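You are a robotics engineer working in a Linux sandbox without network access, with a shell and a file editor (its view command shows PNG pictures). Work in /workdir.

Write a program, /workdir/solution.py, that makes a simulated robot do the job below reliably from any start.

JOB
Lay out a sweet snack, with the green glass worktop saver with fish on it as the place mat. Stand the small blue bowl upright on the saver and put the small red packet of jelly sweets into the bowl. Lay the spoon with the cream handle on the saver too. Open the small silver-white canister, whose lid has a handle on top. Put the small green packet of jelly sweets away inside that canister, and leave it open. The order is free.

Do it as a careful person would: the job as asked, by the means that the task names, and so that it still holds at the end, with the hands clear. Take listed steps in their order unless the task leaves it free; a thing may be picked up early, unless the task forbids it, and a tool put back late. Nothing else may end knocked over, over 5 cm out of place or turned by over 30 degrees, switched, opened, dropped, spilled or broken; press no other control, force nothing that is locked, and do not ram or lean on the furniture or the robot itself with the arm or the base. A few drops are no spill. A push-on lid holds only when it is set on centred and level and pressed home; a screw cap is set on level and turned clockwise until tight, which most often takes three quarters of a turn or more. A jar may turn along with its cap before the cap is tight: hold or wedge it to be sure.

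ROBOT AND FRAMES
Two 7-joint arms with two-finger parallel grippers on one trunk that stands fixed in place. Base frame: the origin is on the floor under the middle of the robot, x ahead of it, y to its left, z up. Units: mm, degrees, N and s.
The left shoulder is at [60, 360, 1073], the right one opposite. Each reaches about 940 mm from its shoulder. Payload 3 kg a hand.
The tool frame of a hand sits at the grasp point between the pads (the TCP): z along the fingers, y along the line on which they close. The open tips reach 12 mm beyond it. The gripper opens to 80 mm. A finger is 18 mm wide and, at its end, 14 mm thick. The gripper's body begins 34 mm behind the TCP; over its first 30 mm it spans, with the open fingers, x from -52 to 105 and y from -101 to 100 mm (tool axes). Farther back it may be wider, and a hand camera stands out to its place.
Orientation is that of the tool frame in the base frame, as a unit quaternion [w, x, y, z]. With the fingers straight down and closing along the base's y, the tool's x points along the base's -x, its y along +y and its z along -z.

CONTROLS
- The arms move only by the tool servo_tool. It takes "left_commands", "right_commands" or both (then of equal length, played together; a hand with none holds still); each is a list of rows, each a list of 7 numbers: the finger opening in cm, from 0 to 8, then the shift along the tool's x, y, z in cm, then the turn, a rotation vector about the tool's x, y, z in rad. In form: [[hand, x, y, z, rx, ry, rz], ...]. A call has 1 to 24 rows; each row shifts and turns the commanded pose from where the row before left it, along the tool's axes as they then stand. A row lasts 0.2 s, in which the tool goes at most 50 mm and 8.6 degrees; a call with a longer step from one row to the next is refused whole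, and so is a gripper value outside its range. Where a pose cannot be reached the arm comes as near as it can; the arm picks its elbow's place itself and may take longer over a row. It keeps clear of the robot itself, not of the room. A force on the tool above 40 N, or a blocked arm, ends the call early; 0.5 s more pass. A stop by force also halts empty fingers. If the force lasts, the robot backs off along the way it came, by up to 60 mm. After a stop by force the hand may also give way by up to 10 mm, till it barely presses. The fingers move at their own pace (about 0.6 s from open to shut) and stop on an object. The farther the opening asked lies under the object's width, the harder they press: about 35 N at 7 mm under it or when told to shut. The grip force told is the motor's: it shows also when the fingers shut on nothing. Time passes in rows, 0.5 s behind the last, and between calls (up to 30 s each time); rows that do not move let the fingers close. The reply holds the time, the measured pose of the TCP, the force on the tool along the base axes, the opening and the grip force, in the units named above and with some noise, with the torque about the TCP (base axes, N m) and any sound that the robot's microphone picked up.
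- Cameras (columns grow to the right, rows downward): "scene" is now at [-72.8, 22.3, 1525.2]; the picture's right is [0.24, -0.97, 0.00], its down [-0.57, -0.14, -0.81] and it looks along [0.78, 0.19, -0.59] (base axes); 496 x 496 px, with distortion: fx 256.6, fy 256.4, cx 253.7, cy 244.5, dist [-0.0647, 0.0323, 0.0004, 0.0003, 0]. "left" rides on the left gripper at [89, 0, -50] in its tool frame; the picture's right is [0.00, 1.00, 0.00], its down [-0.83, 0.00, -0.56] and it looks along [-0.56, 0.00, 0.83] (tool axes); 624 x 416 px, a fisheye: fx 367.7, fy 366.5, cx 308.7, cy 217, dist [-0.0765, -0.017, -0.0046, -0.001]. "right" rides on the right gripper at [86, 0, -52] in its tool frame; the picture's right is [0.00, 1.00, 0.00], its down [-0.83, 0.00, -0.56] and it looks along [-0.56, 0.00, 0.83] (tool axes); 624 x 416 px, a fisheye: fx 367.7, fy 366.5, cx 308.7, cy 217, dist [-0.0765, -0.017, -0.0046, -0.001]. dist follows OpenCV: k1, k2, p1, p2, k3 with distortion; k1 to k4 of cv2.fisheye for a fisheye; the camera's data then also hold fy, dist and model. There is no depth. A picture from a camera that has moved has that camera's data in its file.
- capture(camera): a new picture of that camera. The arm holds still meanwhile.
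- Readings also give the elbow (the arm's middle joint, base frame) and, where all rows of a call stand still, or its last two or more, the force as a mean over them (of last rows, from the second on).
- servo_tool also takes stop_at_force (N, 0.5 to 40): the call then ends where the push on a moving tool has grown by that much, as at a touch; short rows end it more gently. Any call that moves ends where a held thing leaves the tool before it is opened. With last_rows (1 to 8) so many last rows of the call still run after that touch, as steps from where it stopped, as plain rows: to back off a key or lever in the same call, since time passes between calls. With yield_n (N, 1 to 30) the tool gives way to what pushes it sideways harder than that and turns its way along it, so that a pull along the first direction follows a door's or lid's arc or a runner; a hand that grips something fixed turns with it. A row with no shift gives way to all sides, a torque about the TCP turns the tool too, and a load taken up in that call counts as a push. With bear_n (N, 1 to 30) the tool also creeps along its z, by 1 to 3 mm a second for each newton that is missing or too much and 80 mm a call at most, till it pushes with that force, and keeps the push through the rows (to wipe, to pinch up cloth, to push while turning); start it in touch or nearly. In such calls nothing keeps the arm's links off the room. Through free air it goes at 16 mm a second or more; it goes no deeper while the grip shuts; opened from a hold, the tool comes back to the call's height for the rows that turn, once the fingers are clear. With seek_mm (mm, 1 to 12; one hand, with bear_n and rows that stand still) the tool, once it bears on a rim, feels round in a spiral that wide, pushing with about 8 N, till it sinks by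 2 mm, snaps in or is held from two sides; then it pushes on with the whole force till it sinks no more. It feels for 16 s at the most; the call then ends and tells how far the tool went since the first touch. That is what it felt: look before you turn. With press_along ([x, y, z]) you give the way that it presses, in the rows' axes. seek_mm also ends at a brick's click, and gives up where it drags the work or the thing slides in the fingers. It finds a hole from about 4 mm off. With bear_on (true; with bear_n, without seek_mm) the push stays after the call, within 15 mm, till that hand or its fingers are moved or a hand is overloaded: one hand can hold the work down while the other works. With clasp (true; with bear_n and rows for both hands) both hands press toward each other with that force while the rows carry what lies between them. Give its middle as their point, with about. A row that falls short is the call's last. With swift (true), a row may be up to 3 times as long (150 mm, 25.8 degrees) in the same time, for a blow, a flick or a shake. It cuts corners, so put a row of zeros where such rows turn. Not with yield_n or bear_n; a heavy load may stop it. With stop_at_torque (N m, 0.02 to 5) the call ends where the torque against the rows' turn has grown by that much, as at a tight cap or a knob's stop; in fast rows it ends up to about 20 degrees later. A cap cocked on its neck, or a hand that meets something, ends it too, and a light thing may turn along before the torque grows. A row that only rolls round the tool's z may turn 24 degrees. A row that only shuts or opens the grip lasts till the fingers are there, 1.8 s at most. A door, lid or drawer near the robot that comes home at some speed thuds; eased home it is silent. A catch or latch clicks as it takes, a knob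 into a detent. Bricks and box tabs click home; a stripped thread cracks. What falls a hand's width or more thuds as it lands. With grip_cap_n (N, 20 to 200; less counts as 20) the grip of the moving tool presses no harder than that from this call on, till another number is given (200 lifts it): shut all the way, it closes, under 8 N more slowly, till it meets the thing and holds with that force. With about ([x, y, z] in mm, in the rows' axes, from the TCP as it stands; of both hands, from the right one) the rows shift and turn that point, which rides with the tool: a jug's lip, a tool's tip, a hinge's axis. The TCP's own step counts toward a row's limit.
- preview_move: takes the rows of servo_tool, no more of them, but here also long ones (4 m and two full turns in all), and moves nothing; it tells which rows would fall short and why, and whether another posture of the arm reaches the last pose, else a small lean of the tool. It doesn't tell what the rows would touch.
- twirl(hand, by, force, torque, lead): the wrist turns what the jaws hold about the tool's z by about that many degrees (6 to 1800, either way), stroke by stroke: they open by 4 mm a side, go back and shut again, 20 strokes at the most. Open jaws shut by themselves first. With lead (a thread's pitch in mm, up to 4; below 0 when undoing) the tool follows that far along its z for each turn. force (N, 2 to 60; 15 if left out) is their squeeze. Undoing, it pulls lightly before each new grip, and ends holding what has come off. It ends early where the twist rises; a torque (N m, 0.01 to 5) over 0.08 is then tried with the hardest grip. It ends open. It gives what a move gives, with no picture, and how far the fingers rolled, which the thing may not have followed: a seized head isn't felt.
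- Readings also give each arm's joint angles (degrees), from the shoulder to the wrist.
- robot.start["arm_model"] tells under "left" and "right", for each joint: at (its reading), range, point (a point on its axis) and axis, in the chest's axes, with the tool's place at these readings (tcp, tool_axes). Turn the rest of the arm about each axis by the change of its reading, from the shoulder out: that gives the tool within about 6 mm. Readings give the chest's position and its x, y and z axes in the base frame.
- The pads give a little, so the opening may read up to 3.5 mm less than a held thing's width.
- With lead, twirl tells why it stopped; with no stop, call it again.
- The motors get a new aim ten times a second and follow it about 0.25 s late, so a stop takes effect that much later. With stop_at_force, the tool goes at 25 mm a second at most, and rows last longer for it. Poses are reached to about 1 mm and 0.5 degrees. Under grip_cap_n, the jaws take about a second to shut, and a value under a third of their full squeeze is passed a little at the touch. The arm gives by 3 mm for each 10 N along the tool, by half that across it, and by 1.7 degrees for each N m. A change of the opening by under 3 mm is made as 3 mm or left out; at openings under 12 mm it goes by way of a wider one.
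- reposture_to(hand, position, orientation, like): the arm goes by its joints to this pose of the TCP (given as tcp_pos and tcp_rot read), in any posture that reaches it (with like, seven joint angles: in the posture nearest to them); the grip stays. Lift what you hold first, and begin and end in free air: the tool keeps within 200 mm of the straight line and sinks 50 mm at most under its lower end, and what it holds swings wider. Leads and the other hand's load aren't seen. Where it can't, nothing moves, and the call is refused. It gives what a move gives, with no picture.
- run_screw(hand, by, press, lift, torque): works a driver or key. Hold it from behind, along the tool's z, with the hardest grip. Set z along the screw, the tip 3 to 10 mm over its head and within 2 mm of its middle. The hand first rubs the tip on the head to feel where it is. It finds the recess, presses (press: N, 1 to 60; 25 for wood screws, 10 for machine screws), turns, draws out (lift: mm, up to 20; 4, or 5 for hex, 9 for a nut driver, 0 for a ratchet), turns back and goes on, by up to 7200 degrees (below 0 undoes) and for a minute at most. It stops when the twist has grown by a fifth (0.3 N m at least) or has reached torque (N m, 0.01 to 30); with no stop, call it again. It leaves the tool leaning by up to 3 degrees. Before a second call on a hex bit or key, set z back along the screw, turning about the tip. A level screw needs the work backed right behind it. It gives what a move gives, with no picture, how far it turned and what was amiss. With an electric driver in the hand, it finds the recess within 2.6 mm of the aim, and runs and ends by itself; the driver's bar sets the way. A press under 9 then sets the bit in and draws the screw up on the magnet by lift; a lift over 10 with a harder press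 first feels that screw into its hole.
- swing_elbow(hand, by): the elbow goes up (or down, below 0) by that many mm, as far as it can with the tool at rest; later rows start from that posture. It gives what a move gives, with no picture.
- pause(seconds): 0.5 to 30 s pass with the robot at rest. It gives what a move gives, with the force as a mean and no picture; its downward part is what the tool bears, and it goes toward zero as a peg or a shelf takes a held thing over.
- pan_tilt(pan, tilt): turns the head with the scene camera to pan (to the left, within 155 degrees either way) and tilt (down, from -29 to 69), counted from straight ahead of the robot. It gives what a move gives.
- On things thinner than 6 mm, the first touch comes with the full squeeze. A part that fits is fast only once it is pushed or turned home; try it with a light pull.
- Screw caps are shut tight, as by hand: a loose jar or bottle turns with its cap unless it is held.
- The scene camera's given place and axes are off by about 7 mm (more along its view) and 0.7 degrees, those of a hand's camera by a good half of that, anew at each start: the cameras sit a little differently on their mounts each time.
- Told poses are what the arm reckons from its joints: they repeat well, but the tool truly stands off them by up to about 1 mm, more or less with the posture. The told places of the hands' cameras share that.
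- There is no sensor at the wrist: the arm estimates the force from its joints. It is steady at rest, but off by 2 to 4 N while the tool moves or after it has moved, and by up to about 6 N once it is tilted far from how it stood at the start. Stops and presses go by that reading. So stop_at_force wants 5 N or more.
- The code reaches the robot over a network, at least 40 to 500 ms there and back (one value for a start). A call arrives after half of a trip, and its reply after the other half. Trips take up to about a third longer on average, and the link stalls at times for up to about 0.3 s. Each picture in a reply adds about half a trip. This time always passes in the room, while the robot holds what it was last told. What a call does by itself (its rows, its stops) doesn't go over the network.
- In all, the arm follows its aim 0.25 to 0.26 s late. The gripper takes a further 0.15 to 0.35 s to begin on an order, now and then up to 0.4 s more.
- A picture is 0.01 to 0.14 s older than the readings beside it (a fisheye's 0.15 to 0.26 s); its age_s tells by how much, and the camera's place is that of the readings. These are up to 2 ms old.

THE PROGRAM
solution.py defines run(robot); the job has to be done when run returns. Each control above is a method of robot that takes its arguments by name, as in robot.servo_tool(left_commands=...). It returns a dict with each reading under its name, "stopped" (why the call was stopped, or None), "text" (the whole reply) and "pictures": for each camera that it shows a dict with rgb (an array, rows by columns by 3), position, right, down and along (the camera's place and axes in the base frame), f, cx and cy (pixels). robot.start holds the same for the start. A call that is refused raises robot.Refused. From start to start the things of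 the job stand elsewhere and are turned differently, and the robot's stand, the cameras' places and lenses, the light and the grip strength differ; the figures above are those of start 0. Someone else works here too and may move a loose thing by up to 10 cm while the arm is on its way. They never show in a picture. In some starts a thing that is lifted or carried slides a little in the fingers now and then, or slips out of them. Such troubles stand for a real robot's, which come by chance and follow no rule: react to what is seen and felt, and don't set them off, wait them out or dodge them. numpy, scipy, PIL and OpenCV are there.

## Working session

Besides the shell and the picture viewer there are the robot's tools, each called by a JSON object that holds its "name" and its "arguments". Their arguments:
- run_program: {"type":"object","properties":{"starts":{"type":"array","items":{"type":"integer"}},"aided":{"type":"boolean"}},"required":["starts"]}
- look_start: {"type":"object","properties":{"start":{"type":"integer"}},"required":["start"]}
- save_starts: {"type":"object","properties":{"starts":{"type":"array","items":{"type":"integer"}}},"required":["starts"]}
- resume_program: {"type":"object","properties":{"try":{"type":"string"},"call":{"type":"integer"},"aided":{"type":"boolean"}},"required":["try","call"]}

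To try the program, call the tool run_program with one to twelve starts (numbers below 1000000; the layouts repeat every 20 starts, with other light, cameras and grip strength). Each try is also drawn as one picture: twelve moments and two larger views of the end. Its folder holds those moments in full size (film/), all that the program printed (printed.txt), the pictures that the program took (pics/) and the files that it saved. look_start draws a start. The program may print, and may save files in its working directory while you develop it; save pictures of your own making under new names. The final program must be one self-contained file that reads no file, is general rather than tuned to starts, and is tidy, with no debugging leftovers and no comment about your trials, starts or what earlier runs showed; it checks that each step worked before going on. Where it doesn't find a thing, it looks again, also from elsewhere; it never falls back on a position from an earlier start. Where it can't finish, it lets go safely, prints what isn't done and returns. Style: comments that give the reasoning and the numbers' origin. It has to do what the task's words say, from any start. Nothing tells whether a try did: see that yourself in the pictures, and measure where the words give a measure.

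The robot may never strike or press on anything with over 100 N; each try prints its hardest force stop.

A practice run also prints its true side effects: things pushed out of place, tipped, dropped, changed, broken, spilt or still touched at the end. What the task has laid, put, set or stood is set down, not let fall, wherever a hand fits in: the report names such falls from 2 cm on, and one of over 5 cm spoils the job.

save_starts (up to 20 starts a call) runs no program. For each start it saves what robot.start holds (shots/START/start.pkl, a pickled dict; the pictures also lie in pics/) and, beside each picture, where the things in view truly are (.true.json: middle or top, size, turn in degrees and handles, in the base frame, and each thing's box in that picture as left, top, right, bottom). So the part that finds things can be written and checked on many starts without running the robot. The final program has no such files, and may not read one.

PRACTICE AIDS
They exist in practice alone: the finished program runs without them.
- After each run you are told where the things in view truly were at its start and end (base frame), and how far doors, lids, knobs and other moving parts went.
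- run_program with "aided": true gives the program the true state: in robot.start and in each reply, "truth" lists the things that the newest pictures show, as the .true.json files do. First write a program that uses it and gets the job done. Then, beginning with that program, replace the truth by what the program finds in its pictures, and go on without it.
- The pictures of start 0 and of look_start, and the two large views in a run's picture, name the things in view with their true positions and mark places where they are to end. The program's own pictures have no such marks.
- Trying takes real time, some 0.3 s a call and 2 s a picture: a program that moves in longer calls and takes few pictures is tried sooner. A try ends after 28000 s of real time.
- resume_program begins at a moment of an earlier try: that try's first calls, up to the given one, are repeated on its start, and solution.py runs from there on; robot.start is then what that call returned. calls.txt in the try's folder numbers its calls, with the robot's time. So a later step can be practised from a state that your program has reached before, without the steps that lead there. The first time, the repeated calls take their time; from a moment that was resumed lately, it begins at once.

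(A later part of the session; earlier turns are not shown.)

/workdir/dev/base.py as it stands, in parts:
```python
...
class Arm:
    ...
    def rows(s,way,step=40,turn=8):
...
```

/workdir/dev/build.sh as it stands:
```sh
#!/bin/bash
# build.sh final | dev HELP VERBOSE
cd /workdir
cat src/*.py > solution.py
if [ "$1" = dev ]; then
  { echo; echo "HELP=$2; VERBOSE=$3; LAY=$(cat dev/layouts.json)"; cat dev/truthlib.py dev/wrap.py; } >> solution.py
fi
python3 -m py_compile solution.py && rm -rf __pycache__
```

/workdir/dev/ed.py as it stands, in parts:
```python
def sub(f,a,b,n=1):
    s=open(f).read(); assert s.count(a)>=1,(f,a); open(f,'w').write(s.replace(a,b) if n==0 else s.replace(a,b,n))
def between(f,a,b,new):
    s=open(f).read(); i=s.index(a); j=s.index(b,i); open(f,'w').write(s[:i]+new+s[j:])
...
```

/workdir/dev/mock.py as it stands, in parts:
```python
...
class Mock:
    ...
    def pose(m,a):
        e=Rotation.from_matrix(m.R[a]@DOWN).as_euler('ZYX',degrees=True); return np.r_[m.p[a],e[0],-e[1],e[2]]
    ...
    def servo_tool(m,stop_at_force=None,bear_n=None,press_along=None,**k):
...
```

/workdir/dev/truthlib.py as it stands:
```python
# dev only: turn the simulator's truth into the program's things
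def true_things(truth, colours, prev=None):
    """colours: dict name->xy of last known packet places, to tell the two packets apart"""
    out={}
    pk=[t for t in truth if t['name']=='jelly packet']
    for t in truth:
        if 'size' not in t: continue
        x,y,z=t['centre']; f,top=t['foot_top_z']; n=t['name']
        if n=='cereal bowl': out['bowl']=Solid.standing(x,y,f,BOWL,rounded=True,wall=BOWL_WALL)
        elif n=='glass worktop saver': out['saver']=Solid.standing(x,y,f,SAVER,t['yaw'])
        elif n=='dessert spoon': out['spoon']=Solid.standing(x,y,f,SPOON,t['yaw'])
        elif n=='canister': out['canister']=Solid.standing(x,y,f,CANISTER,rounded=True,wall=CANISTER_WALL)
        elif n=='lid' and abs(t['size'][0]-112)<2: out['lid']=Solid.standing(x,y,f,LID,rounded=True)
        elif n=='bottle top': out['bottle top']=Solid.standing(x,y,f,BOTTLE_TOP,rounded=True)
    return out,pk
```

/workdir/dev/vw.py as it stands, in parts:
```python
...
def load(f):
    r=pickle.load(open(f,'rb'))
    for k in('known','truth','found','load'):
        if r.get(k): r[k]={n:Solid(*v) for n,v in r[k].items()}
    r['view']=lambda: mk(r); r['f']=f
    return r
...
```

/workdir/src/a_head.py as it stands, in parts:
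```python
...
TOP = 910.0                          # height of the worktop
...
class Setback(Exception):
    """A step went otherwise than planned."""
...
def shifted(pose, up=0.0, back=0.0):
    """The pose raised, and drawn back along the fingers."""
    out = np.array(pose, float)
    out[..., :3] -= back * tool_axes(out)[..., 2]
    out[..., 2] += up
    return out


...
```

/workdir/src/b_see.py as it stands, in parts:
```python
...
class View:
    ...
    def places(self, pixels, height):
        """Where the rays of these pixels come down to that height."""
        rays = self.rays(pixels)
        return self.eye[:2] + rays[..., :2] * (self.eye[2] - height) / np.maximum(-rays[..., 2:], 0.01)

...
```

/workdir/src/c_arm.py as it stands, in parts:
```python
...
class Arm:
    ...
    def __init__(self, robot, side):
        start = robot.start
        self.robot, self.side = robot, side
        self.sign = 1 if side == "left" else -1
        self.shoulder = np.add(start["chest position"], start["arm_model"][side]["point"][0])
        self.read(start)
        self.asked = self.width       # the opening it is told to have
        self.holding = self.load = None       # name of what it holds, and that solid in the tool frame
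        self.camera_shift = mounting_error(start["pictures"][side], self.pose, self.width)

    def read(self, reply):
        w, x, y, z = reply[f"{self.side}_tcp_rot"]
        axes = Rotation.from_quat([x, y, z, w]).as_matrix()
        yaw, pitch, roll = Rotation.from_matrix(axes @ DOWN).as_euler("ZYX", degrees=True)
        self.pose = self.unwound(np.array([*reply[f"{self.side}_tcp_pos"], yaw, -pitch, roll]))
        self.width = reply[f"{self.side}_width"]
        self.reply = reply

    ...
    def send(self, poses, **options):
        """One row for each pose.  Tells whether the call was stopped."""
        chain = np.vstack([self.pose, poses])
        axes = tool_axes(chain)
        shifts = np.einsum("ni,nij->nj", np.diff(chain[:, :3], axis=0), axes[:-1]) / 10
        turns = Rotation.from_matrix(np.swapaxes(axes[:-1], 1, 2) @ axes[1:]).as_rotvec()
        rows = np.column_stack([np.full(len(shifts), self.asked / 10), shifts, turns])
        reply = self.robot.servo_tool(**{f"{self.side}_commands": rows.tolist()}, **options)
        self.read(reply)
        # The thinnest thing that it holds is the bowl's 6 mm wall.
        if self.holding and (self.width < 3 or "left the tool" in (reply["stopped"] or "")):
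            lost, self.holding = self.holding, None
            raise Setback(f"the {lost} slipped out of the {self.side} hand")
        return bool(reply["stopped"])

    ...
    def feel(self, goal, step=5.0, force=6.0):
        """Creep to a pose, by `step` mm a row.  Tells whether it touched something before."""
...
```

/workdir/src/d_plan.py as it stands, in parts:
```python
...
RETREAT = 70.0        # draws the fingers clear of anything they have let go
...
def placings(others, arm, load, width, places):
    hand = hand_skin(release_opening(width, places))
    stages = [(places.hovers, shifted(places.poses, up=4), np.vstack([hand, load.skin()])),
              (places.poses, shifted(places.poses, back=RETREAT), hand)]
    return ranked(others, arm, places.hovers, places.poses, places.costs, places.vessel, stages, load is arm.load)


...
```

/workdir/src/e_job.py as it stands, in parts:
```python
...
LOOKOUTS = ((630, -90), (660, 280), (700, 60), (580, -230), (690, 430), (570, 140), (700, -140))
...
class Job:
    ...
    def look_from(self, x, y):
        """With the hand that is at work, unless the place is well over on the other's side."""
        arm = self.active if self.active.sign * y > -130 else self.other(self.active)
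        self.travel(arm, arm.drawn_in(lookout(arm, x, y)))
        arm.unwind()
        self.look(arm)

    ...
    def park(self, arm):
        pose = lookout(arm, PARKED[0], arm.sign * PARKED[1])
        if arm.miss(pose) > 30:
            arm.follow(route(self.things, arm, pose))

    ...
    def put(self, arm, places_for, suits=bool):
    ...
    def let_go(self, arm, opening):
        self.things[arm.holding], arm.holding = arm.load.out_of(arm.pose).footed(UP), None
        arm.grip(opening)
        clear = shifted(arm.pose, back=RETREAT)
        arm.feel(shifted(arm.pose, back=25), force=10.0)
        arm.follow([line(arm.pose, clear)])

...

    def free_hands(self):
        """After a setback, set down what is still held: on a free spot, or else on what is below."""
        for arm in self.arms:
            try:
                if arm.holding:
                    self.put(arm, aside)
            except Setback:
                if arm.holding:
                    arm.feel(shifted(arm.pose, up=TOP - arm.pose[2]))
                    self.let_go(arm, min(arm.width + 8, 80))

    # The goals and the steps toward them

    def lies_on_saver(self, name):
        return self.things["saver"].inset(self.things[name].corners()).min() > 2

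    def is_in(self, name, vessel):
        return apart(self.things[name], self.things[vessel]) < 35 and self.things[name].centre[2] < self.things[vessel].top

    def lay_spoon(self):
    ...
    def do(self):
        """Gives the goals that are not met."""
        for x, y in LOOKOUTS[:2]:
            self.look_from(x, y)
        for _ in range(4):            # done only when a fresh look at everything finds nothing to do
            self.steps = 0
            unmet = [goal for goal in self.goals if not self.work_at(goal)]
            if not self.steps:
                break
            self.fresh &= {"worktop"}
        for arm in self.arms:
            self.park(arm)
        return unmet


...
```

```bash
cd /workdir; sed -n 1,110p runs/010_start6/printed.txt | grep -v "^   #" | cut -c1-260; cat dev/mock.py dev/mockd.py dev/ed.py
```

```text
 LOOK #4 r [ 629  -91 1280    1   42    0] cpu 1.8: corner [ 541. -269.] vs [533.0, -272.0] | saver -2,4 -0d | bowl -2,1 | spoon -2,2 0d | red p -1,2 1d | green 1,1 2d | lid -2,-0 | canis -2,-0 | bottl at [798 175 931] | jar at [989 234 985]
 LOOK #7 l [ 660  280 1282    9   42    0] cpu 1.1: saver 0,-1 0d | bowl 0,-1 | green 5,-1 -1d | bottl 1,-1 | jar at [987 229 985]
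TAKE spoon None t 21.7
TAKE spoon None t 21.7
 LOOK #10 l [ 597   32 1023  135    0    0] cpu 0.7: spoon -1,1 0d | green 3,3 -1d
 LOOK #17 l [ 601   56 1280   -3   42    0] cpu 1.4: saver -1,-5 0d | bowl -3,-3 | red p 2,-1 1d | green 3,-2 -0d | lid 1,-2 | canis 1,-2 | bottl -1,-2
 LOOK #19 l [ 630  -91 1281   -7   42    0] cpu 1.7: saver -1,-0 -0d | bowl -4,-7 | red p 1,-1 1d | lid 0,-2 | canis 0,-2 | bottl at [799 171 931] | jar at [989 229 985]
 LOOK #21 l [ 660  281 1280    9   42    0] cpu 0.7: saver -0,-2 0d | bowl 0,-1 | spoon 1,-3 0d | green 5,-1 -1d | bottl 2,-1 | jar at [988 229 985]
 LOOK #24 l [ 577  -48 1013   78   12    0] cpu 1.3: spoon 0,2 0d | red p 0,1 1d
TAKE spoon ('left', array([581.8, -39. , 925.9,  78.2,  11.6,   0.3]), 13.1) t 77.8
 LOOK #31 l [629 425 958  15  11   0] cpu 0.2: HELD spoon [ 0.  0. 15.] tilt []
PUT spoon left [629.4 425.9 932.3  15.   12.    0.5] foot 916.1 F [-1.9, 0.2, -1.2]
 LOOK #38 l [ 640  443 1279   16   42    0] cpu 0.4: saver 1,-2 0d | bowl 1,-0 | spoon 3,-1 1d | bottl at [802 173 931] | jar at [990 228 985]
 LOOK #41 l [ 806  350 1041   90    0  -21] cpu 0.2: bowl -0,2 | jar at [994 223 985]
TAKE bowl ('left', array([835.6, 350.6, 957.2,  89.7,   0.2, -21. ]), 6.5) t 114.6
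 LOOK #46 l [604 264 988 105   0 -21] cpu 0.2: HELD bowl [ 0. -1.  1.] tilt []
PUT bowl left [604.5 263.2 963.3 105.3   0.4 -20.9] foot 915.6 F [-1.9, 0.8, -2.5]
 LOOK #53 l [ 620  281 1280    8   42    0] cpu 1.0: saver -1,-3 0d | bowl 1,-2 | spoon 2,-1 1d | green 4,-0 -1d | bottl 1,-1
TAKE red packet None t 133.2
 LOOK #57 r [ 721 -153 1021  -65    0    0] cpu 1.4: red p -0,-2 1d | green 2,-4 -3d
Setback: the right hand did not get hold of the red packet.
 LOOK #64 r [ 668 -127 1280   -2   42    0] cpu 0.9: saver -1,3 -0d | bowl -0,-1 | red p 1,2 0d | green 2,2 0d | lid -0,-1 | canis -0,-1 | bottl at [799 175 931] | jar at [988 233 985]
TAKE red packet None t 162.9
 LOOK #66 r [ 716 -112 1019  -96  -12    0] cpu 1.0: red p 0,-2 -0d | green 3,-4 -1d
TAKE red packet ('right', array([715.8, -97.1, 931.2, -96.4, -12.3,  -0.1]), 62.6) t 179.7
 LOOK #71 r [ 794 -124  956 -100  -12    0] cpu 0.2: HELD red packet [-4. -2. -0.] tilt [0]
PUT red packet right [ 794.2 -124.6  931.5  -99.7  -11.9   -0. ] foot 910.2 F [2.8, 0.9, 1.4]
Setback: there is no handy place for the red packet.
 LOOK #80 l [ 532 -130  991   -3   45    0] cpu 0.5: green -0,-2 0d
TAKE green packet ('left', array([ 593.7, -131.4,  928.6,   -2. ,   45.3,    0.1]), 59.8) t 258.2
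 LOOK #87 l [ 587 -109  998  180  -45    0] cpu 0.2: HELD green packet [-0. -0.  1.] tilt [90] | bottl 0,2
PUT green packet left [ 587.5 -109.7  973.   180.2  -44.7    0.2] foot 910.4 F [-0.4, -0.2, -0.9]
 LOOK #95 l [ 600 -110 1281   -8   42    0] cpu 0.9: saver -2,-0 -1d | bowl -0,-6 | spoon!! -66,-23 -178d | red p -1,-1 1d | green 2,-2 83d | lid 0,-3 | canis 0,-3 | bottl at [798 171 931] | jar at [989 230 985]
"""kinematic stand-in: perfect sight, rigid grasp, touch by height"""
exec(open('/workdir/dev/layouts.py').read().split("if __name__")[0])
exec(open('/workdir/dev/truthlib.py').read())
import time
LAY=json.load(open('/workdir/dev/layouts.json'))
def world_of(s):
    th,pk=true_things(truth(s),None)
    for t in pk:
        n='red packet' if list(t['centre'][:2])==LAY[str(s%20)]['red'] else 'green packet'
        th[n]=Solid.standing(*t['centre'][:2],TOP,PACKET,t['yaw'])
    c=th['canister'].centre; th['lid']=Solid.standing(c[0],c[1],1031,LID,rounded=True)
    b=th['bowl'].centre; th['jar']=Solid.standing(b[0]+80,b[1]-120,TOP,JAR,rounded=True)
    sv=th['saver'].centre; th.setdefault('bottle top',Solid.standing(sv[0]+110,sv[1]-170,916,BOTTLE_TOP,rounded=True))
    th.update(fixtures(*LAY[str(s%20)]['corner']))
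    return th
class Abort(Exception): pass
class Mock:
    def __init__(m,s):
        m.start=pickle.load(open(f'/workdir/shots/{s}/start.pkl','rb')); m.w=world_of(s); m.t=0; m.pics=0; m.calls=0
        m.p={}; m.R={}; m.width={}; m.held={}; m.worst={}; m.hook=None
        for a in('left','right'):
            w,x,y,z=m.start[a+'_tcp_rot']; m.R[a]=Rotation.from_quat([x,y,z,w]).as_matrix(); m.p[a]=np.array(m.start[a+'_tcp_pos']); m.width[a]=80
    def pose(m,a):
        e=Rotation.from_matrix(m.R[a]@DOWN).as_euler('ZYX',degrees=True); return np.r_[m.p[a],e[0],-e[1],e[2]]
    def support(m,n):
        o=m.w[n]; h=np.r_[o.centre[:2],TOP]
        if n!='bowl' and m.w['bowl'].inset(h)>30: return m.w['bowl'].foot+BOWL_SEAT
        return TOP+6*(m.w['saver'].inset(h)>0)
    def servo_tool(m,stop_at_force=None,bear_n=None,press_along=None,**k):
        (key,rows),=k.items(); a=key.split('_')[0]; stopped=None; m.calls+=1; m.t+=0.8
        assert 1<=len(rows)<=24
        for r in rows:
            r=np.array(r); assert length(r[1:4])<=5 and np.degrees(length(r[4:]))<=8.6,r
            m.t+=max(0.2,length(r[1:4])/2.5 if stop_at_force else 0)
            if bear_n:
                m.w[m.pressed].centre+=m.R[a]@r[1:4]*10
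            m.p[a]=m.p[a]+m.R[a]@r[1:4]*10; m.R[a]=m.R[a]@Rotation.from_rotvec(r[4:]).as_matrix(); P=m.pose(a)
            if a in m.held:
                n,l=m.held[a]; m.w[n]=l.out_of(P)
                if r[0]>0:
                    o=m.w[n] if m.w[n].rounded else m.w[n].footed(np.eye(3)[2]); fall=o.foot-m.support(n); o.centre[2]-=fall; m.w[n]=o; del m.held[a]
                    m.log.append(f'put {n} {a[0]} {P.round()} fall {fall:.0f}')
                elif stop_at_force and m.w[n].foot<m.support(n): stopped='touch'; break
            if a not in m.held:
                m.width[a]=r[0]*10
                if r[0]==0 and stop_at_force:
                    hit=[n for n in('spoon','red packet','green packet') if m.w[n].distance(carried(hand_skin(0),P)).min()<0]
                    if hit: m.pressed=hit[0]; m.log.append(f'press {hit[0]} {a[0]} {P.round()}'); stopped='touch'; break
                elif r[0]==0 and len(rows)==1:
                    for n in('spoon','red packet','green packet','lid','bowl'):
                        if m.w[n].distance(m.p[a])<10:
                            l=as_held(m.w[n],P); m.held[a]=(n,l); m.log.append(f'take {n} {a[0]} {P.round()}')
                            m.width[a]={'spoon':13,'lid':20,'bowl':6.5}.get(n) or l.size[np.abs(l.axes[1]).argmax()]; break
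            if m.hook: m.hook(m,a)
        out={'stopped':stopped}
        for a in m.p:
            x,y,z,w=Rotation.from_matrix(m.R[a]).as_quat(); out.update({a+'_tcp_rot':[w,x,y,z],a+'_tcp_pos':m.p[a].tolist(),a+'_width':m.width[a],a+'_joint angles':[0]*7})
        return out
    def capture(m,camera): m.pics+=1; m.t+=0.5; return {'pictures':{camera:m.p[camera]}}
class View:
    def __init__(v,pic,*a): v.eye=pic+(0,0,90)
    def hide(v,s): pass
def mounting_error(*a): return np.zeros(3)
def sightings(view,known,held,lost): return {n:o.moved(o.centre,o.axes) for n,o in M.w.items() if n!=held}
_route=route
def route(things,arm,goal):
    try: return _route(things,arm,goal)
    except Setback:
        goal=arm.unwound(goal); print('ROUTE',arm.side,arm.pose.round(),goal.round(),arm.holding)
        ob=without(things,arm.holding)
        for h in(1100,1200,1300):
            ends=[shifted(e,up=max(h-e[2],0)) for e in(arm.pose,goal)]
            for nm,a,b in zip(('rise','cross','sink'),[arm.pose,*ends],[*ends,goal]):
                leg=arm.drawn_in(line(a,b)); g=gaps(ob,arm,leg,arm.skin())
                print('  ',h,nm,'strain',arm.strain(leg).max().round(2),{n:(g[0,i].round(),g[:,i].min().round(),g[-1,i].round()) for i,n in enumerate(ob) if g[:,i].min()<18})
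        raise Abort
def disturb(m,name,rng,gap=10):
    o=m.w[name]
    for _ in range(200):
        d=toward(rng.uniform(0,360))*rng.uniform(40,100); n=o.moved(o.centre+d,turn(2,rng.uniform(-30,30))@o.axes); sk=n.skin()
        if m.w['worktop'].inset(sk).min()>0 and all(b.distance(sk).min()>gap and n.distance(b.centre)>0 for k,b in m.w.items() if k not in(name,'worktop','counter')) and min(length(n.centre[:2]-(60,y)) for y in(360,-360))<880:
            m.w[name]=n; return
def go(s,seed=None,verbose=True):
    global M
    M=Mock(s); M.log=[]; t=time.time()
    if seed is not None:
        rng=np.random.default_rng(seed)
        for n in('spoon','red packet','green packet'): disturb(M,n,rng)
    job=Job(M); fh=job.free_hands; cnt=[0]
    def free():
        cnt[0]+=1
        if cnt[0]>2: raise Abort
        fh()
    job.free_hands=free
    try: unmet=job.do()
    except Abort: unmet=[Goal('ABORT',0,0,0)]
    print(f'== {s} {seed} unmet',[g.words for g in unmet],f'sim {M.t:.0f}s calls {M.calls} pics {M.pics} cpu {time.time()-t:.0f}s takes',sum(l[0]=='t' for l in M.log),flush=True)
    if verbose: print('   '+'\n   '.join(M.log))
if __name__=='__main__':
    np.set_printoptions(suppress=True,linewidth=200,legacy='1.25')
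    for s in sys.argv[1:]: go(int(s))
exec(open('/workdir/dev/mock.py').read().split("if __name__=='__main__':\n    np.set")[0])
np.set_printoptions(suppress=True,linewidth=200,legacy='1.25')
import signal
def alarm(*a): raise Abort
signal.signal(signal.SIGALRM,alarm)
for seed in range(int(sys.argv[1]),int(sys.argv[2])):
    signal.alarm(240); go(seed%20,seed)
def sub(f,a,b,n=1):
    s=open(f).read(); assert s.count(a)>=1,(f,a); open(f,'w').write(s.replace(a,b) if n==0 else s.replace(a,b,n))
def between(f,a,b,new):
    s=open(f).read(); i=s.index(a); j=s.index(b,i); open(f,'w').write(s[:i]+new+s[j:])
H,S,A,P,J=[f'/workdir/src/{x}.py' for x in('a_head','b_see','c_arm','d_plan','e_job')]
```

```bash
cd /workdir; cp -r src old/src_1230; cat > /tmp/e.py <<'EOF'
exec(open('/workdir/dev/ed.py').read())
sub(A,"""        self.asked = self.width       # the opening it is told to have
""","""        self.asked = 80.0             # the opening it is told to have
""")
sub(A,"""        reply = self.robot.servo_tool(**{f"{self.side}_commands": rows.tolist()}, **options)
        self.read(reply)
""","""        try:
            reply = self.robot.servo_tool(**{f"{self.side}_commands": rows.tolist()}, **options)
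        except self.robot.Refused as refusal:
            raise Setback(f"a move was refused ({refusal})") from refusal
        self.read(reply)
""")
sub(P,"""              (places.poses, shifted(places.poses, back=RETREAT), hand)]
""","""              (shifted(places.poses, up=2), shifted(places.poses, back=RETREAT), hand)]
""")
between(J,"    def free_hands(self):","    # The goals and the steps",'''    def free_hands(self):
        """After a setback, set down what is still held: on a free spot, or else on what is below."""
        for arm in self.arms:
            for step in (lambda: self.put(arm, aside),
                         lambda: arm.feel(shifted(arm.pose, up=TOP - arm.pose[2])),
                         lambda: self.let_go(arm, min(arm.width + 8, 80))):
                if arm.holding:
                    with suppress(Setback):
                        step()

''')
sub(J,"""        for x, y in LOOKOUTS[:2]:
            self.look_from(x, y)
""","""        for x, y in LOOKOUTS[:2]:     # between them they show whatever could be in the way
            with suppress(Setback):
                self.look_from(x, y)
""")
sub(J,"""        for arm in self.arms:
            self.park(arm)
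        return unmet
""","""        for arm in self.arms:
            with suppress(Setback):   # the hands are clear even where they are
                self.park(arm)
        return unmet
""")
EOF
python3 /tmp/e.py; python3 - <<'EOF'
import pickle
print([ (s,pickle.load(open(f'/workdir/shots/{s}/start.pkl','rb'))['left_width'],pickle.load(open(f'/workdir/shots/{s}/start.pkl','rb'))['right_width']) for s in range(40)])
EOF
nproc; sed -i 's/^class Mock:/class Mock:\n    Refused=KeyError/' dev/mock.py; dev/build.sh dev 0 1; head -5 dev/layouts.py; (for s in 0 3 6 8; do timeout 400 python3 dev/mock.py $s | grep -E "==|Setback" & done; wait)
```

```text
[(0, 79.9, 79.9), (1, 80.0, 80.0), (2, 80.0, 80.0), (3, 79.9, 79.9), (4, 80.0, 80.0), (5, 80.0, 80.0), (6, 79.9, 79.9), (7, 80.0, 80.0), (8, 80.1, 80.1), (9, 79.9, 79.9), (10, 80.0, 80.0), (11, 79.9, 79.9), (12, 80.1, 80.1), (13, 79.9, 79.9), (14, 79.9, 79.9), (15, 80.0, 80.0), (16, 80.0, 80.0), (17, 80.0, 80.0), (18, 80.1, 80.1), (19, 80.1, 80.1), (20, 80.1, 80.1), (21, 80.0, 80.0), (22, 79.9, 79.9), (23, 80.0, 80.0), (24, 80.0, 80.0), (25, 80.0, 80.0), (26, 79.9, 79.9), (27, 79.9, 79.9), (28, 80.0, 80.0), (29, 80.1, 80.1), (30, 80.1, 80.1), (31, 80.1, 80.1), (32, 80.0, 80.0), (33, 80.0, 80.0), (34, 80.0, 80.0), (35, 80.1, 80.1), (36, 79.9, 79.9), (37, 80.1, 80.1), (38, 80.0, 80.0), (39, 79.9, 79.9)]
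2
import pickle,json,sys,glob
import numpy as np
exec(''.join(open(f).read() for f in sorted(glob.glob('/workdir/src/*.py'))))
def truth(s):
    th={}
== 3 None unmet [] sim 196s calls 80 pics 21 cpu 27s takes 6
== 0 None unmet [] sim 209s calls 84 pics 21 cpu 35s takes 6
== 8 None unmet [] sim 236s calls 94 pics 24 cpu 37s takes 7
== 6 None unmet [] sim 282s calls 110 pics 26 cpu 42s takes 7
```

{"name": "run_program", "arguments": {"starts": [21,22,24,25,27,28,29,30,32,33,34,36], "aided": true}}

```text
start 21: the program ran to its end; ended at 281 s after 137 calls; force stops 0; side effects: none; picture: runs/011_start21/film.png
truly, at the start (base frame, mm): cereal bowl middle [905.0, 277.0, 938.0], turned 0.0 degrees; glass worktop saver middle [690.0, 272.0, 913.0], turned 0.0 degrees; jelly packet middle [639.0, -165.0, 925.0], turned 164.0 degrees; dessert spoon middle [599.0, -18.0, 914.0], turned 90.0 degrees; canister middle [891.0, -90.0, 977.0], turned 160.0 degrees; jelly packet middle [787.0, -274.0, 925.0], turned 92.0 degrees; kettle lid middle [650.0, 692.0, 1135.0], turned to -0.0 degrees (shut 0.0, open 82.0)
truly, at the end (base frame, mm): cereal bowl middle [676.0, 217.0, 944.0], turned 6.0 degrees; glass worktop saver middle [690.0, 272.0, 913.0], turned 0.0 degrees; jelly packet middle [676.0, 217.0, 952.0], turned 180.0 degrees; dessert spoon middle [692.0, 372.0, 920.0], turned 0.0 degrees; canister middle [891.0, -91.0, 977.0], turned 160.0 degrees; jelly packet middle [893.0, -91.0, 956.0], turned -178.0 degrees; kettle lid middle [650.0, 692.0, 1135.0], turned to -0.0 degrees (shut 0.0, open 82.0); kitchen scale tare button middle [582.0, -502.0, 938.0], slid to -0.0 (shut 0.0, open 3.0); wipes pack middle [725.0, -455.0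, 994.0]; wipes pack middle [700.0, -450.0, 964.0]; electric kettle middle [645.0, 668.0, 1028.0], turned -100.0 degrees; medicine bottle cap middle [833.0, -416.0, 1068.0], turned -50.0 degrees; kettle switch middle [541.0, 655.0, 948.0], turned to 0.0 degrees (shut 0.0, open 14.0); kitchen scale middle [670.0, -457.0, 929.0], turned 0.0 degrees; medicine bottle middle [833.0, -416.0, 996.0], turned -50.0 degrees; kettle base middle [650.0, 695.0, 921.0], turned -100.0 degrees
truly, parts that move: kettle lid turns from 0 (shut) to 82 (open) degrees: -0 at the start, -0 to -0 on the way, -0 at the end; kettle switch turns from 0 (shut) to 14 (open) degrees: 0 at the start, 0 to 0 on the way, 0 at the end; kitchen scale tare button slides from 0 (shut) to 3 (open) mm: -0 at the start, -0 to -0 on the way, -0 at the end; dishwasher program dial turns from 0 (shut) to 240 (open) degrees: 0 at the start, 0 to 0 on the way, 0 at the end; end cupboard top drawer slides from 0 (shut) to 380 (open) mm: 0 at the start, 0 to 0 on the way, 0 at the end; kitchen roll turns from 0 (shut) to 360 (open) degrees: 0 at the start, 0 to 0 on the way, 0 at the end
.4] q [   1   14   25  115  -50   32 -108] w 60.0 F [-2.1, -0.5, 0.9] 
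   #121 t252 r rows 10 g p [ 695.4 -100.1  991.3] q [   3   21   22  111  -56   30 -105] w 60.0 F [-0.5, -1.5, 2.2] 
   #122 t254 r rows 1  p [695.4 -99.8 991.6] q [   3   21   22  112  -56   29 -104] w 30.0 F [-0.1, -1.0, 2.2] 
TAKE green packet ('right', array([695.4, -99.8, 991.6,  -9.3,  34. ,   0.3]), 30.0) t 253.5
   #123 t258 r rows 18  p [ 887.7  -91.2 1150.4] q [  -2   48   35   58  -32   40 -170] w 30.0 F [0.3, -0.6, 0.2] 
 LOOK #124 r [ 888  -91 1150   20   41    0] cpu 0.4: HELD green packet [2. 1. 1.] tilt [90] | canis 3,1 | bottl 2,2 | jar at [989 160 985]
   #125 t259 r rows 2  p [ 889.5  -92.  1148.5] q [  -2   48   35   57  -32   41 -170] w 30.0 F [0.9, -0.2, 0.3] 
   #126 t265 r rows 24 g p [ 894.3  -89.7 1033. ] q [   0   56   32   56  -33   40 -169] w 29.6 F [-2.6, -2.2, 0.6] 
PUT green packet right [ 894.3  -89.7 1033.    20.2   34.     0.1] foot 951.3 F [-2.6, -2.2, 0.6]
   #127 t266 r rows 1  p [ 894.3  -89.8 1032.7] q [   0   56   32   56  -33   40 -169] w 37.6 F [-2.5, -2.3, 1.2] 
   #128 t268 r rows 6 g p [ 880.8  -94.5 1053.3] q [  -2   51   33   63  -33   40 -168] w 37.6 F [-0.7, -0.1, 1.7] 
   #129 t269 r rows 3  p [ 857.8 -103.9 1090.7] q [  -7   44   37   71  -33   40 -167] w 37.6 F [0.1, 0.0, 0.7] 
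   #130 t271 r rows 8  p [ 700.1  -90.1 1280.5] q [ -10    6   37   96  -30   44 -138] w 37.6 F [-0.1, -2.0, 2.1] 
 LOOK #131 r [ 700  -90 1280   -1   42    0] cpu 0.5: saver 2,-2 -0d | bowl 3,-2 | red p 3,-2,z-8 | green -1,-1,z22 | lid 2,-0 | canis 1,-1 | bottl 2,-0 | jar at [988 158 985]
   #132 t273 r rows 1  p [ 700.   -90.  1279.6] q [  -9    6   37   96  -31   44 -138] w 37.6 F [-0.5, -0.7, 2.5] 
 LOOK #133 r [ 700  -90 1280   -1   42    0] cpu 0.4: saver 3,-0 -0d | bowl 4,-1 | red p 4,-1,z-8 | green -1,-0,z22 | lid 1,0 | canis 1,-0 | bottl 3,0 | jar at [989 159 985]
   #134 t276 r rows 13  p [ 519.7 -470.5 1281.6] q [ -15  -37    2  139   -4   36 -172] w 37.6 F [-0.4, -1.0, 3.0] 
   #135 t278 l rows 6  p [ 648.   374.1 1279.1] q [   2  -16   -2  121  -16   34 -158] w 68.0 F [-0.9, 0.2, 0.6] 
 LOOK #136 l [ 648  374 1279   13   42    0] cpu 0.4: saver 6,2 0d | bowl 8,2 | spoon 7,2 1d | red p 8,2,z-8 | bottl at [807 102 931] | jar at [997 155 985]
   #137 t281 l rows 6  p [ 519.4  469.3 1280.9] q [  -3  -37   -8  139  -17   37 -163] w 68.0 F [-0.4, -1.9, 0.6] 
The snack is laid out and the green packet is in the open canister.
END t 280.7 cpu 44.148213034

start 22: the program ran to its end; ended at 268 s after 122 calls; force stops 0; side effects: none; picture: runs/011_start22/film.png
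truly, at the start (base frame, mm): cereal bowl middle [905.0, 298.0, 938.0], turned 0.0 degrees; glass worktop saver middle [690.0, 293.0, 913.0], turned 0.0 degrees; jelly packet middle [822.0, -120.0, 925.0], turned 20.0 degrees; dessert spoon middle [562.0, -26.0, 914.0], turned -89.0 degrees; canister middle [826.0, -1.0, 977.0], turned 3.0 degrees; jelly packet middle [787.0, -269.0, 925.0], turned -66.0 degrees; lid middle [826.0, -1.0, 1053.0], turned 3.0 degrees; medicine bottle cap middle [833.0, -416.0, 1068.0], turned -50.0 degrees
truly, at the end (base frame, mm): cereal bowl middle [716.0, 359.0, 944.0], turned 5.0 degrees; glass worktop saver middle [690.0, 293.0, 913.0], turned 0.0 degrees; jelly packet middle [716.0, 360.0, 952.0], turned 10.0 degrees; dessert spoon middle [694.0, 196.0, 920.0], turned 180.0 degrees; canister middle [826.0, -2.0, 977.0], turned 3.0 degrees; jelly packet middle [832.0, -4.0, 956.0], turned -164.0 degrees; kitchen scale tare button middle [582.0, -502.0, 938.0], slid to -0.0 (shut 0.0, open 3.0); wipes pack middle [725.0, -455.0, 994.0]; wipes pack middle [700.0, -450.0, 964.0]; electric kettle middle [645.0, 668.0, 1028.0], turned -100.0 degrees; medicine bottle cap middle [833.0, -416.0, 1068.0], turned -50.0 degrees; kitchen scale middle [670.0, -457.0, 929.0], turned 0.0 degrees; kettle switch middle [541.0, 655.0, 948.0], turned to 0.0 degrees (shut 0.0, open 14.0); medicine bottle middle [833.0, -416.0, 996.0], turned -50.0 degrees; kettle base middle [650.0, 695.0, 921.0], turned -100.0 degrees
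truly, parts that move: kettle lid turns from 0 (shut) to 82 (open) degrees: -0 at the start, -0 to -0 on the way, -0 at the end; kettle switch turns from 0 (shut) to 14 (open) degrees: 0 at the start, 0 to 0 on the way, 0 at the end; kitchen scale tare button slides from 0 (shut) to 3 (open) mm: -0 at the start, -0 to -0 on the way, -0 at the end; dishwasher program dial turns from 0 (shut) to 240 (open) degrees: 0 at the start, 0 to 0 on the way, 0 at the end; end cupboard top drawer slides from 0 (shut) to 380 (open) mm: 0 at the start, 0 to 0 on the way, 0 at the end; kitchen roll turns from 0 (shut) to 360 (open) degrees: 0 at the start, 0 to 0 on the way, 0 at the end
5.7] q [ 11  42  55  79 -69  82 -77] w 68.0 F [-1.1, 1.3, -1.2] 
   #105 t233 l rows 1  p [ 613.8 -119.9 1065.6] q [ 11  42  55  79 -69  82 -77] w 60.1 F [-0.6, 0.1, -0.2] 
 LOOK #106 l [ 614 -120 1066   29   34    0] cpu 0.7: green 2,1 -88d | lid 1,1
   #107 t236 l rows 3  p [ 636.9 -106.9 1029. ] q [ 10  46  54  79 -71  80 -76] w 60.1 F [-0.5, -0.6, -2.3] 
   #108 t239 l rows 9 g p [659.8 -93.6 992.6] q [  9  48  51  79 -73  76 -76] w 60.1 F [0.7, 2.1, -1.7] 
   #109 t240 l rows 1  p [659.8 -93.6 992.5] q [  9  48  51  79 -73  76 -76] w 29.7 F [0.8, 2.4, -1.7] 
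TAKE green packet ('left', array([659.8, -93.6, 992.5,  30.1,  34. ,  -0.2]), 29.7) t 240.4
   #110 t245 l rows 20  p [ 826.6   -2.4 1150.3] q [ -11   54   64   66  -68   49 -147] w 29.7 F [-2.0, 1.5, -2.6] 
 LOOK #111 l [ 827   -2 1150  -20   41    0] cpu 0.2: HELD green packet [ 2. -1.  1.] tilt [90] | lid 4,3 | canis 3,-1 | jar at [993 181 985]
   #112 t247 l rows 2  p [ 830.7   -2.9 1150.8] q [ -10   54   64   64  -67   50 -148] w 29.7 F [-0.1, -0.7, -4.8] 
   #113 t252 l rows 24 g p [ 834.9   -4.9 1032.7] q [  -8   62   60   64  -69   49 -147] w 29.7 F [-1.3, 1.2, -2.7] 
PUT green packet left [ 834.9   -4.9 1032.7  -19.8   34.1   -0.6] foot 950.1 F [-1.3, 1.2, -2.7]
   #114 t254 l rows 1  p [ 834.6   -4.8 1032.2] q [  -8   62   60   64  -68   49 -147] w 38.0 F [-1.2, 1.8, -1.9] 
   #115 t256 l rows 6 g p [ 821.8    0.4 1053.3] q [ -11   59   63   68  -70   50 -145] w 38.0 F [0.9, -0.3, -3.2] 
   #116 t257 l rows 3  p [ 798.     8.8 1090.2] q [ -16   54   66   75  -67   50 -144] w 38.0 F [-0.3, 0.0, -3.5] 
   #117 t259 l rows 8  p [ 700.4   -4.5 1280.1] q [ -21   30   73   82  -62   62 -124] w 38.0 F [0.6, -0.2, -2.9] 
   #118 t262 REPOSTURE left q [  17   14   19   84  -33   50 -136] [700.4, -4.5, 1281.0] None
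 LOOK #119 l [ 700   -4 1281   -4   42    0] cpu 0.4: saver 7,4 -0d | bowl 8,4 | spoon 5,3 0d | red p 8,3,z-8 | green -4,4,z22 | lid 3,3 | canis 2,2 | bottl 6,2 | jar at [993 180 985]
   #120 t263 l rows 1  p [ 700.1   -2.8 1279.3] q [  17   14   19   85  -33   48 -134] w 38.0 F [0.6, 0.3, -2.9] 
 LOOK #121 l [ 700   -3 1279   -2   42   -1] cpu 0.4: saver 6,4 -1d | bowl 7,3 | spoon 4,2 1d | red p 7,2,z-8 | green -4,3,z22 | lid 3,3 | canis 2,1 | bottl 6,2 | jar at [993 180 985]
   #122 t268 l rows 15  p [ 519.7  470.5 1282.1] q [   2  -38  -12  138  -20   38 -161] w 38.0 F [-1.7, 2.3, -0.9] 
The snack is laid out and the green packet is in the open canister.
END t 267.5 cpu 32.619541742

start 24: the program ran to its end; ended at 238 s after 107 calls; force stops 0; side effects: none; picture: runs/011_start24/film.png
truly, at the start (base frame, mm): cereal bowl middle [905.0, 270.0, 938.0], turned 0.0 degrees; glass worktop saver middle [690.0, 265.0, 913.0], turned 0.0 degrees; jelly packet middle [670.0, -62.0, 925.0], turned -76.0 degrees; dessert spoon middle [599.0, -25.0, 914.0], turned 90.0 degrees; canister middle [796.0, -173.0, 977.0], turned -108.0 degrees; jelly packet middle [772.0, -31.0, 925.0], turned 163.0 degrees; lid middle [796.0, -173.0, 1053.0], turned -108.0 degrees; medicine bottle cap middle [833.0, -416.0, 1068.0], turned -50.0 degrees; wipes pack middle [725.0, -455.0, 994.0]; wipes pack middle [700.0, -450.0, 964.0]; medicine bottle middle [833.0, -416.0, 996.0], turned -50.0 degrees; kitchen scale middle [670.0, -457.0, 929.0], turned 0.0 degrees; kitchen scale tare button middle [582.0, -502.0, 938.0], slid to -0.0 (shut 0.0, open 3.0); bottle top middle [800.0, 95.0, 931.0], turned 0.0 degrees
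truly, at the end (base frame, mm): cereal bowl middle [669.0, 206.0, 944.0], turned 4.0 degrees; glass worktop saver middle [690.0, 265.0, 913.0], turned 0.0 degrees; jelly packet middle [668.0, 208.0, 952.0], turned -75.0 degrees; dessert spoon middle [692.0, 364.0, 920.0], turned 0.0 degrees; canister middle [796.0, -173.0, 977.0], turned -108.0 degrees; jelly packet middle [797.0, -172.0, 956.0], turned -84.0 degrees; kettle lid middle [650.0, 692.0, 1135.0], turned to -0.0 degrees (shut 0.0, open 82.0); kitchen scale tare button middle [582.0, -502.0, 938.0], slid to -0.0 (shut 0.0, open 3.0); wipes pack middle [725.0, -455.0, 994.0]; wipes pack middle [700.0, -450.0, 964.0]; electric kettle middle [645.0, 668.0, 1028.0], turned -100.0 degrees; medicine bottle cap middle [833.0, -416.0, 1068.0], turned -50.0 degrees; kettle switch middle [541.0, 655.0, 948.0], turned to 0.0 degrees (shut 0.0, open 14.0); kitchen scale middle [670.0, -457.0, 929.0], turned 0.0 degrees; medicine bottle middle [833.0, -416.0, 996.0], turned -50.0 degrees; kettle base middle [650.0, 695.0, 921.0], turned -100.0 degrees
truly, parts that move: kitchen scale tare button slides from 0 (shut) to 3 (open) mm: -0 at the start, -0 to -0 on the way, -0 at the end; kettle lid turns from 0 (shut) to 82 (open) degrees: -0 at the start, -0 to -0 on the way, -0 at the end; kettle switch turns from 0 (shut) to 14 (open) degrees: 0 at the start, 0 to 0 on the way, 0 at the end; dishwasher program dial turns from 0 (shut) to 240 (open) degrees: 0 at the start, 0 to 0 on the way, 0 at the end; end cupboard top drawer slides from 0 (shut) to 380 (open) mm: 0 at the start, 0 to 0 on the way, 0 at the end; kitchen roll turns from 0 (shut) to 360 (open) degrees: 0 at the start, 0 to 0 on the way, 0 at the end
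08  -32   55 -104] w 60.4 F [-1.3, 0.5, 0.1] 
   #91 t207 r rows 1  p [633.5 -91.6 992.1] q [ -18   25   49  108  -32   55 -104] w 29.5 F [-1.4, 0.3, -0.4] 
TAKE green packet ('right', array([633.5, -91.6, 992.1, -30. ,   8.1,   0. ]), 29.5) t 207.0
   #92 t211 r rows 17  p [ 790.8 -170.7 1150.4] q [ -17   38   50   69  -36   72 -149] w 29.5 F [-1.3, 0.8, -2.2] 
 LOOK #93 r [ 791 -171 1150    0   15    0] cpu 0.5: bowl 2,-3 | HELD green packet [-1.  1.  0.] tilt [89] | lid -0,-1 | canis -0,3 | bottl 1,-5
   #94 t213 r rows 2  p [ 791.7 -171.  1150.5] q [ -17   38   50   68  -36   73 -150] w 29.5 F [-1.0, 0.9, -1.1] 
   #95 t219 r rows 24 g p [ 795.5 -170.7 1031.8] q [ -16   45   47   73  -37   67 -148] w 29.5 F [-0.8, 1.0, -0.2] 
   #96 t220 r rows 3 g p [ 796.  -170.6 1017.5] q [ -15   46   46   72  -37   67 -148] w 29.5 F [0.5, 1.1, -0.8] 
PUT green packet right [ 796.  -170.6 1017.5    0.     8.     0. ] foot 935.4 F [0.5, 1.1, -0.8]
   #97 t222 r rows 1  p [ 796.  -170.3 1017.6] q [ -15   46   46   72  -37   68 -148] w 37.6 F [0.6, 0.6, -0.8] 
   #98 t223 r rows 6 g p [ 793.4 -170.2 1042.4] q [ -16   46   49   71  -38   70 -148] w 37.6 F [-1.1, 1.1, -2.1] 
   #99 t225 r rows 3  p [ 785.5 -169.6 1087.4] q [ -16   43   50   69  -36   75 -149] w 37.6 F [-0.7, 1.4, -1.7] 
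   #100 t227 r rows 8  p [ 700.2 -172.4 1279.5] q [ -41   -2   59  104  -20   39 -146] w 37.6 F [0.0, 0.9, -0.4] 
 LOOK #101 r [ 700 -172 1280   -4   42    0] cpu 0.4: saver -1,5 0d | bowl 0,0 | red p 1,-2,z-8 | green -2,1,z22 | lid -0,1 | canis -1,2 | bottl at [800  97 931] | jar at [986 154 985]
   #102 t229 r rows 1  p [ 700.2 -169.3 1279.9] q [ -41   -2   59  104  -22   40 -145] w 37.6 F [-0.6, -0.8, -0.4] 
 LOOK #103 r [ 700 -169 1280   -4   42    0] cpu 0.4: saver -3,4 0d | bowl -1,-0 | red p -0,-2,z-8 | green -3,1,z22 | lid -1,1 | canis -2,2 | bottl at [799  96 931] | jar at [985 153 985]
   #104 t232 r rows 11  p [ 520.8 -470.5 1281.7] q [ -32  -38   16  138   13   37 -185] w 37.6 F [0.2, 1.3, -0.9] 
   #105 t235 l rows 8  p [ 600.5  243.6 1279.8] q [   7  -21    6  125  -19   38 -149] w 69.1 F [3.0, 0.8, 0.0] 
 LOOK #106 l [ 600  244 1280    6   42    0] cpu 0.4: saver 1,1 0d | bowl 1,-0 | spoon 3,1 1d | red p 2,-2,z-8 | green -0,-4,z22 | lid 1,-1 | canis 1,-3 | bottl 0,0
   #107 t238 l rows 8  p [ 520.2  470.4 1279.1] q [   0  -37  -11  138  -19   38 -161] w 69.1 F [1.4, 0.5, -0.8] 
The snack is laid out and the green packet is in the open canister.
END t 237.7 cpu 31.397554249

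start 25: the program ran to its end; ended at 320 s after 140 calls; force stops 0; side effects: none; picture: runs/011_start25/film.png
truly, at the start (base frame, mm): cereal bowl middle [858.0, 240.0, 938.0], turned 0.0 degrees; glass worktop saver middle [643.0, 235.0, 913.0], turned 0.0 degrees; jelly packet middle [723.0, -314.0, 925.0], turned -128.0 degrees; dessert spoon middle [624.0, -36.0, 914.0], turned 176.0 degrees; canister middle [899.0, -62.0, 977.0], turned 48.0 degrees; jelly packet middle [710.0, -129.0, 925.0], turned 88.0 degrees
truly, at the end (base frame, mm): cereal bowl middle [668.0, 295.0, 944.0], turned 21.0 degrees; glass worktop saver middle [643.0, 235.0, 913.0], turned 0.0 degrees; jelly packet middle [668.0, 295.0, 951.0], turned -121.0 degrees; dessert spoon middle [647.0, 131.0, 920.0], turned 179.0 degrees; canister middle [900.0, -68.0, 977.0], turned 49.0 degrees; jelly packet middle [903.0, -67.0, 956.0], turned -116.0 degrees; kettle lid middle [650.0, 692.0, 1135.0], turned to -0.0 degrees (shut 0.0, open 82.0); kitchen scale tare button middle [582.0, -502.0, 938.0], slid to -0.0 (shut 0.0, open 3.0); wipes pack middle [725.0, -455.0, 994.0]; wipes pack middle [700.0, -450.0, 964.0]; electric kettle middle [645.0, 668.0, 1028.0], turned -100.0 degrees; medicine bottle cap middle [833.0, -416.0, 1068.0], turned -50.0 degrees; kettle switch middle [541.0, 655.0, 948.0], turned to 0.0 degrees (shut 0.0, open 14.0); kitchen scale middle [670.0, -457.0, 929.0], turned 0.0 degrees; medicine bottle middle [833.0, -416.0, 996.0], turned -50.0 degrees; kettle base middle [650.0, 695.0, 921.0], turned -100.0 degrees
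truly, parts that move: kettle lid turns from 0 (shut) to 82 (open) degrees: -0 at the start, -0 to -0 on the way, -0 at the end; kettle switch turns from 0 (shut) to 14 (open) degrees: 0 at the start, 0 to 0 on the way, 0 at the end; kitchen scale tare button slides from 0 (shut) to 3 (open) mm: -0 at the start, -0 to -0 on the way, -0 at the end; dishwasher program dial turns from 0 (shut) to 240 (open) degrees: 0 at the start, 0 to 0 on the way, 0 at the end; end cupboard top drawer slides from 0 (shut) to 380 (open) mm: 0 at the start, 0 to 0 on the way, 0 at the end
1060.9] q [  38    0  -13  136   25    4 -207] w 46.0 F [0.2, 1.1, 0.1] 
   #124 t287 r rows 1  p [ 621.4 -132.4 1060.8] q [  38    0  -13  136   25    4 -206] w 60.1 F [0.2, 0.7, 0.0] 
 LOOK #125 r [ 621 -132 1061   27   40    0] cpu 0.7: spoon -2,-5 1d | green 0,-2 7d | lid -0,-1 | bottl -2,-4
   #126 t290 r rows 3  p [ 652.1 -114.2 1027.3] q [  12    9   13  130   22    1 -206] w 60.1 F [-1.5, -1.2, 0.6] 
   #127 t293 r rows 10 g p [ 676.8 -100.1  991.2] q [   4   18   19  126    3   -2 -192] w 60.1 F [0.0, -0.7, 1.4] 
   #128 t295 r rows 1  p [ 676.5 -100.5  991.9] q [   3   18   20  126    3   -2 -192] w 29.7 F [1.1, 0.0, 1.5] 
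TAKE green packet ('right', array([ 676.5, -100.5,  991.9,   29.2,   40.1,    0.3]), 29.7) t 295.0
   #129 t300 r rows 18  p [ 894.   -64.8 1150.7] q [   9   46   17   59  -18   30 -173] w 29.7 F [-0.5, -1.7, -1.9] 
 LOOK #130 r [ 894  -65 1151   20   47    0] cpu 0.3: HELD green packet [-2.  0. -0.] tilt [90] | canis 2,-2 | jar at [939 113 985]
   #131 t302 r rows 2  p [ 897.9  -69.2 1149.6] q [   8   47   18   58  -18   30 -174] w 29.7 F [0.0, 0.9, 0.3] 
   #132 t307 r rows 23 g p [ 901.2  -67.1 1034.8] q [  11   54   14   58  -16   29 -174] w 29.7 F [-0.9, 1.0, -2.0] 
PUT green packet right [ 901.2  -67.1 1034.8   19.9   40.3    0.2] foot 952.8 F [-0.9, 1.0, -2.0]
   #133 t308 r rows 1  p [ 901.3  -66.5 1035.2] q [  11   54   14   58  -16   30 -173] w 37.6 F [0.6, -0.9, -0.2] 
   #134 t310 r rows 6 g p [ 886.1  -72.1 1055. ] q [  10   48   14   65  -17   28 -173] w 37.6 F [0.1, 0.8, 0.0] 
   #135 t312 r rows 3  p [ 859.5  -82.5 1087.7] q [   8   39   15   75  -16   27 -172] w 37.6 F [0.2, -0.1, -1.0] 
   #136 t314 r rows 8  p [ 700.5  -66.7 1282.1] q [  18    7   10   94  -27   45 -139] w 37.6 F [-0.5, 1.7, -0.9] 
 LOOK #137 r [ 700  -67 1282    0   42    0] cpu 0.4: saver -2,-7 -0d | bowl -1,-4 | spoon -3,-2 0d | red p -1,-4,z-7 | green -6,-3,z22 | lid -1,-2 | canis -3,-2 | bottl -2,-2 | jar at [935 117 985]
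   #138 t316 r rows 1  p [ 700.1  -65.6 1279.6] q [  19    7   10   94  -28   45 -139] w 37.6 F [-0.9, 0.4, -0.4] 
 LOOK #139 r [ 700  -66 1280    0   42    0] cpu 0.4: saver -1,-7 -0d | bowl 0,-4 | spoon -3,-2 0d | red p 0,-4,z-7 | green -6,-3,z22 | lid -2,-2 | canis -3,-2 | bottl -2,-3 | jar at [935 116 985]
   #140 t320 r rows 13  p [ 520.9 -471.1 1279.7] q [   6  -38  -16  138  -25   39 -158] w 37.6 F [-0.3, 0.5, -1.1] 
The snack is laid out and the green packet is in the open canister.
END t 319.9 cpu 43.675558097

start 27: the program ran to its end; ended at 385 s after 168 calls; force stops 0; side effects: none; picture: runs/011_start27/film.png
truly, at the start (base frame, mm): cereal bowl middle [905.0, 253.0, 938.0], turned 0.0 degrees; glass worktop saver middle [690.0, 248.0, 913.0], turned 0.0 degrees; jelly packet middle [713.0, -47.0, 925.0], turned 93.0 degrees; dessert spoon middle [573.0, -77.0, 914.0], turned 79.0 degrees; canister middle [811.0, -184.0, 977.0], turned 115.0 degrees; jelly packet middle [688.0, -228.0, 925.0], turned 87.0 degrees; lid middle [811.0, -184.0, 1053.0], turned 115.0 degrees; medicine bottle cap middle [833.0, -366.0, 1068.0], turned -50.0 degrees; bottle top middle [800.0, 78.0, 931.0], turned 0.0 degrees; wipes pack middle [725.0, -405.0, 994.0]; wipes pack middle [700.0, -400.0, 964.0]; lid middle [985.0, 133.0, 1047.0], turned 0.0 degrees; kitchen scale tare button middle [582.0, -452.0, 938.0], slid to -0.0 (shut 0.0, open 3.0); kitchen scale middle [670.0, -407.0, 929.0], turned 0.0 degrees
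truly, at the end (base frame, mm): cereal bowl middle [675.0, 188.0, 944.0], turned 19.0 degrees; glass worktop saver middle [690.0, 248.0, 913.0], turned 0.0 degrees; jelly packet middle [676.0, 188.0, 951.0], turned 90.0 degrees; dessert spoon middle [688.0, 337.0, 920.0], turned 0.0 degrees; canister middle [811.0, -186.0, 977.0], turned 115.0 degrees; jelly packet middle [812.0, -188.0, 956.0], turned 139.0 degrees; kettle lid middle [650.0, 742.0, 1135.0], turned to -0.0 degrees (shut 0.0, open 82.0); kitchen scale tare button middle [582.0, -452.0, 938.0], slid to -0.0 (shut 0.0, open 3.0); wipes pack middle [725.0, -405.0, 994.0]; wipes pack middle [700.0, -400.0, 964.0]; medicine bottle cap middle [833.0, -366.0, 1068.0], turned -50.0 degrees; kitchen scale middle [670.0, -407.0, 929.0], turned 0.0 degrees; electric kettle middle [645.0, 718.0, 1028.0], turned -100.0 degrees; kettle switch middle [541.0, 705.0, 948.0], turned to 0.0 degrees (shut 0.0, open 14.0); medicine bottle middle [833.0, -366.0, 996.0], turned -50.0 degrees
truly, parts that move: kitchen scale tare button slides from 0 (shut) to 3 (open) mm: -0 at the start, -0 to -0 on the way, -0 at the end; kettle lid turns from 0 (shut) to 82 (open) degrees: -0 at the start, -0 to -0 on the way, -0 at the end; kettle switch turns from 0 (shut) to 14 (open) degrees: 0 at the start, 0 to 0 on the way, 0 at the end; end cupboard top drawer slides from 0 (shut) to 380 (open) mm: 0 at the start, 0 to 0 on the way, 0 at the end; dishwasher program dial turns from 0 (shut) to 240 (open) degrees: 0 at the start, 0 to 0 on the way, 0 at the end
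8 F [0.2, -1.6, -1.6] 
   #152 t353 r rows 1  p [672.2 -52.2 991.7] q [  14   27   17   96  -18   56 -113] w 29.6 F [-0.1, -1.3, -1.7] 
TAKE green packet ('right', array([672.2, -52.2, 991.7, -28.4,   8.1,  -0.2]), 29.6) t 352.9
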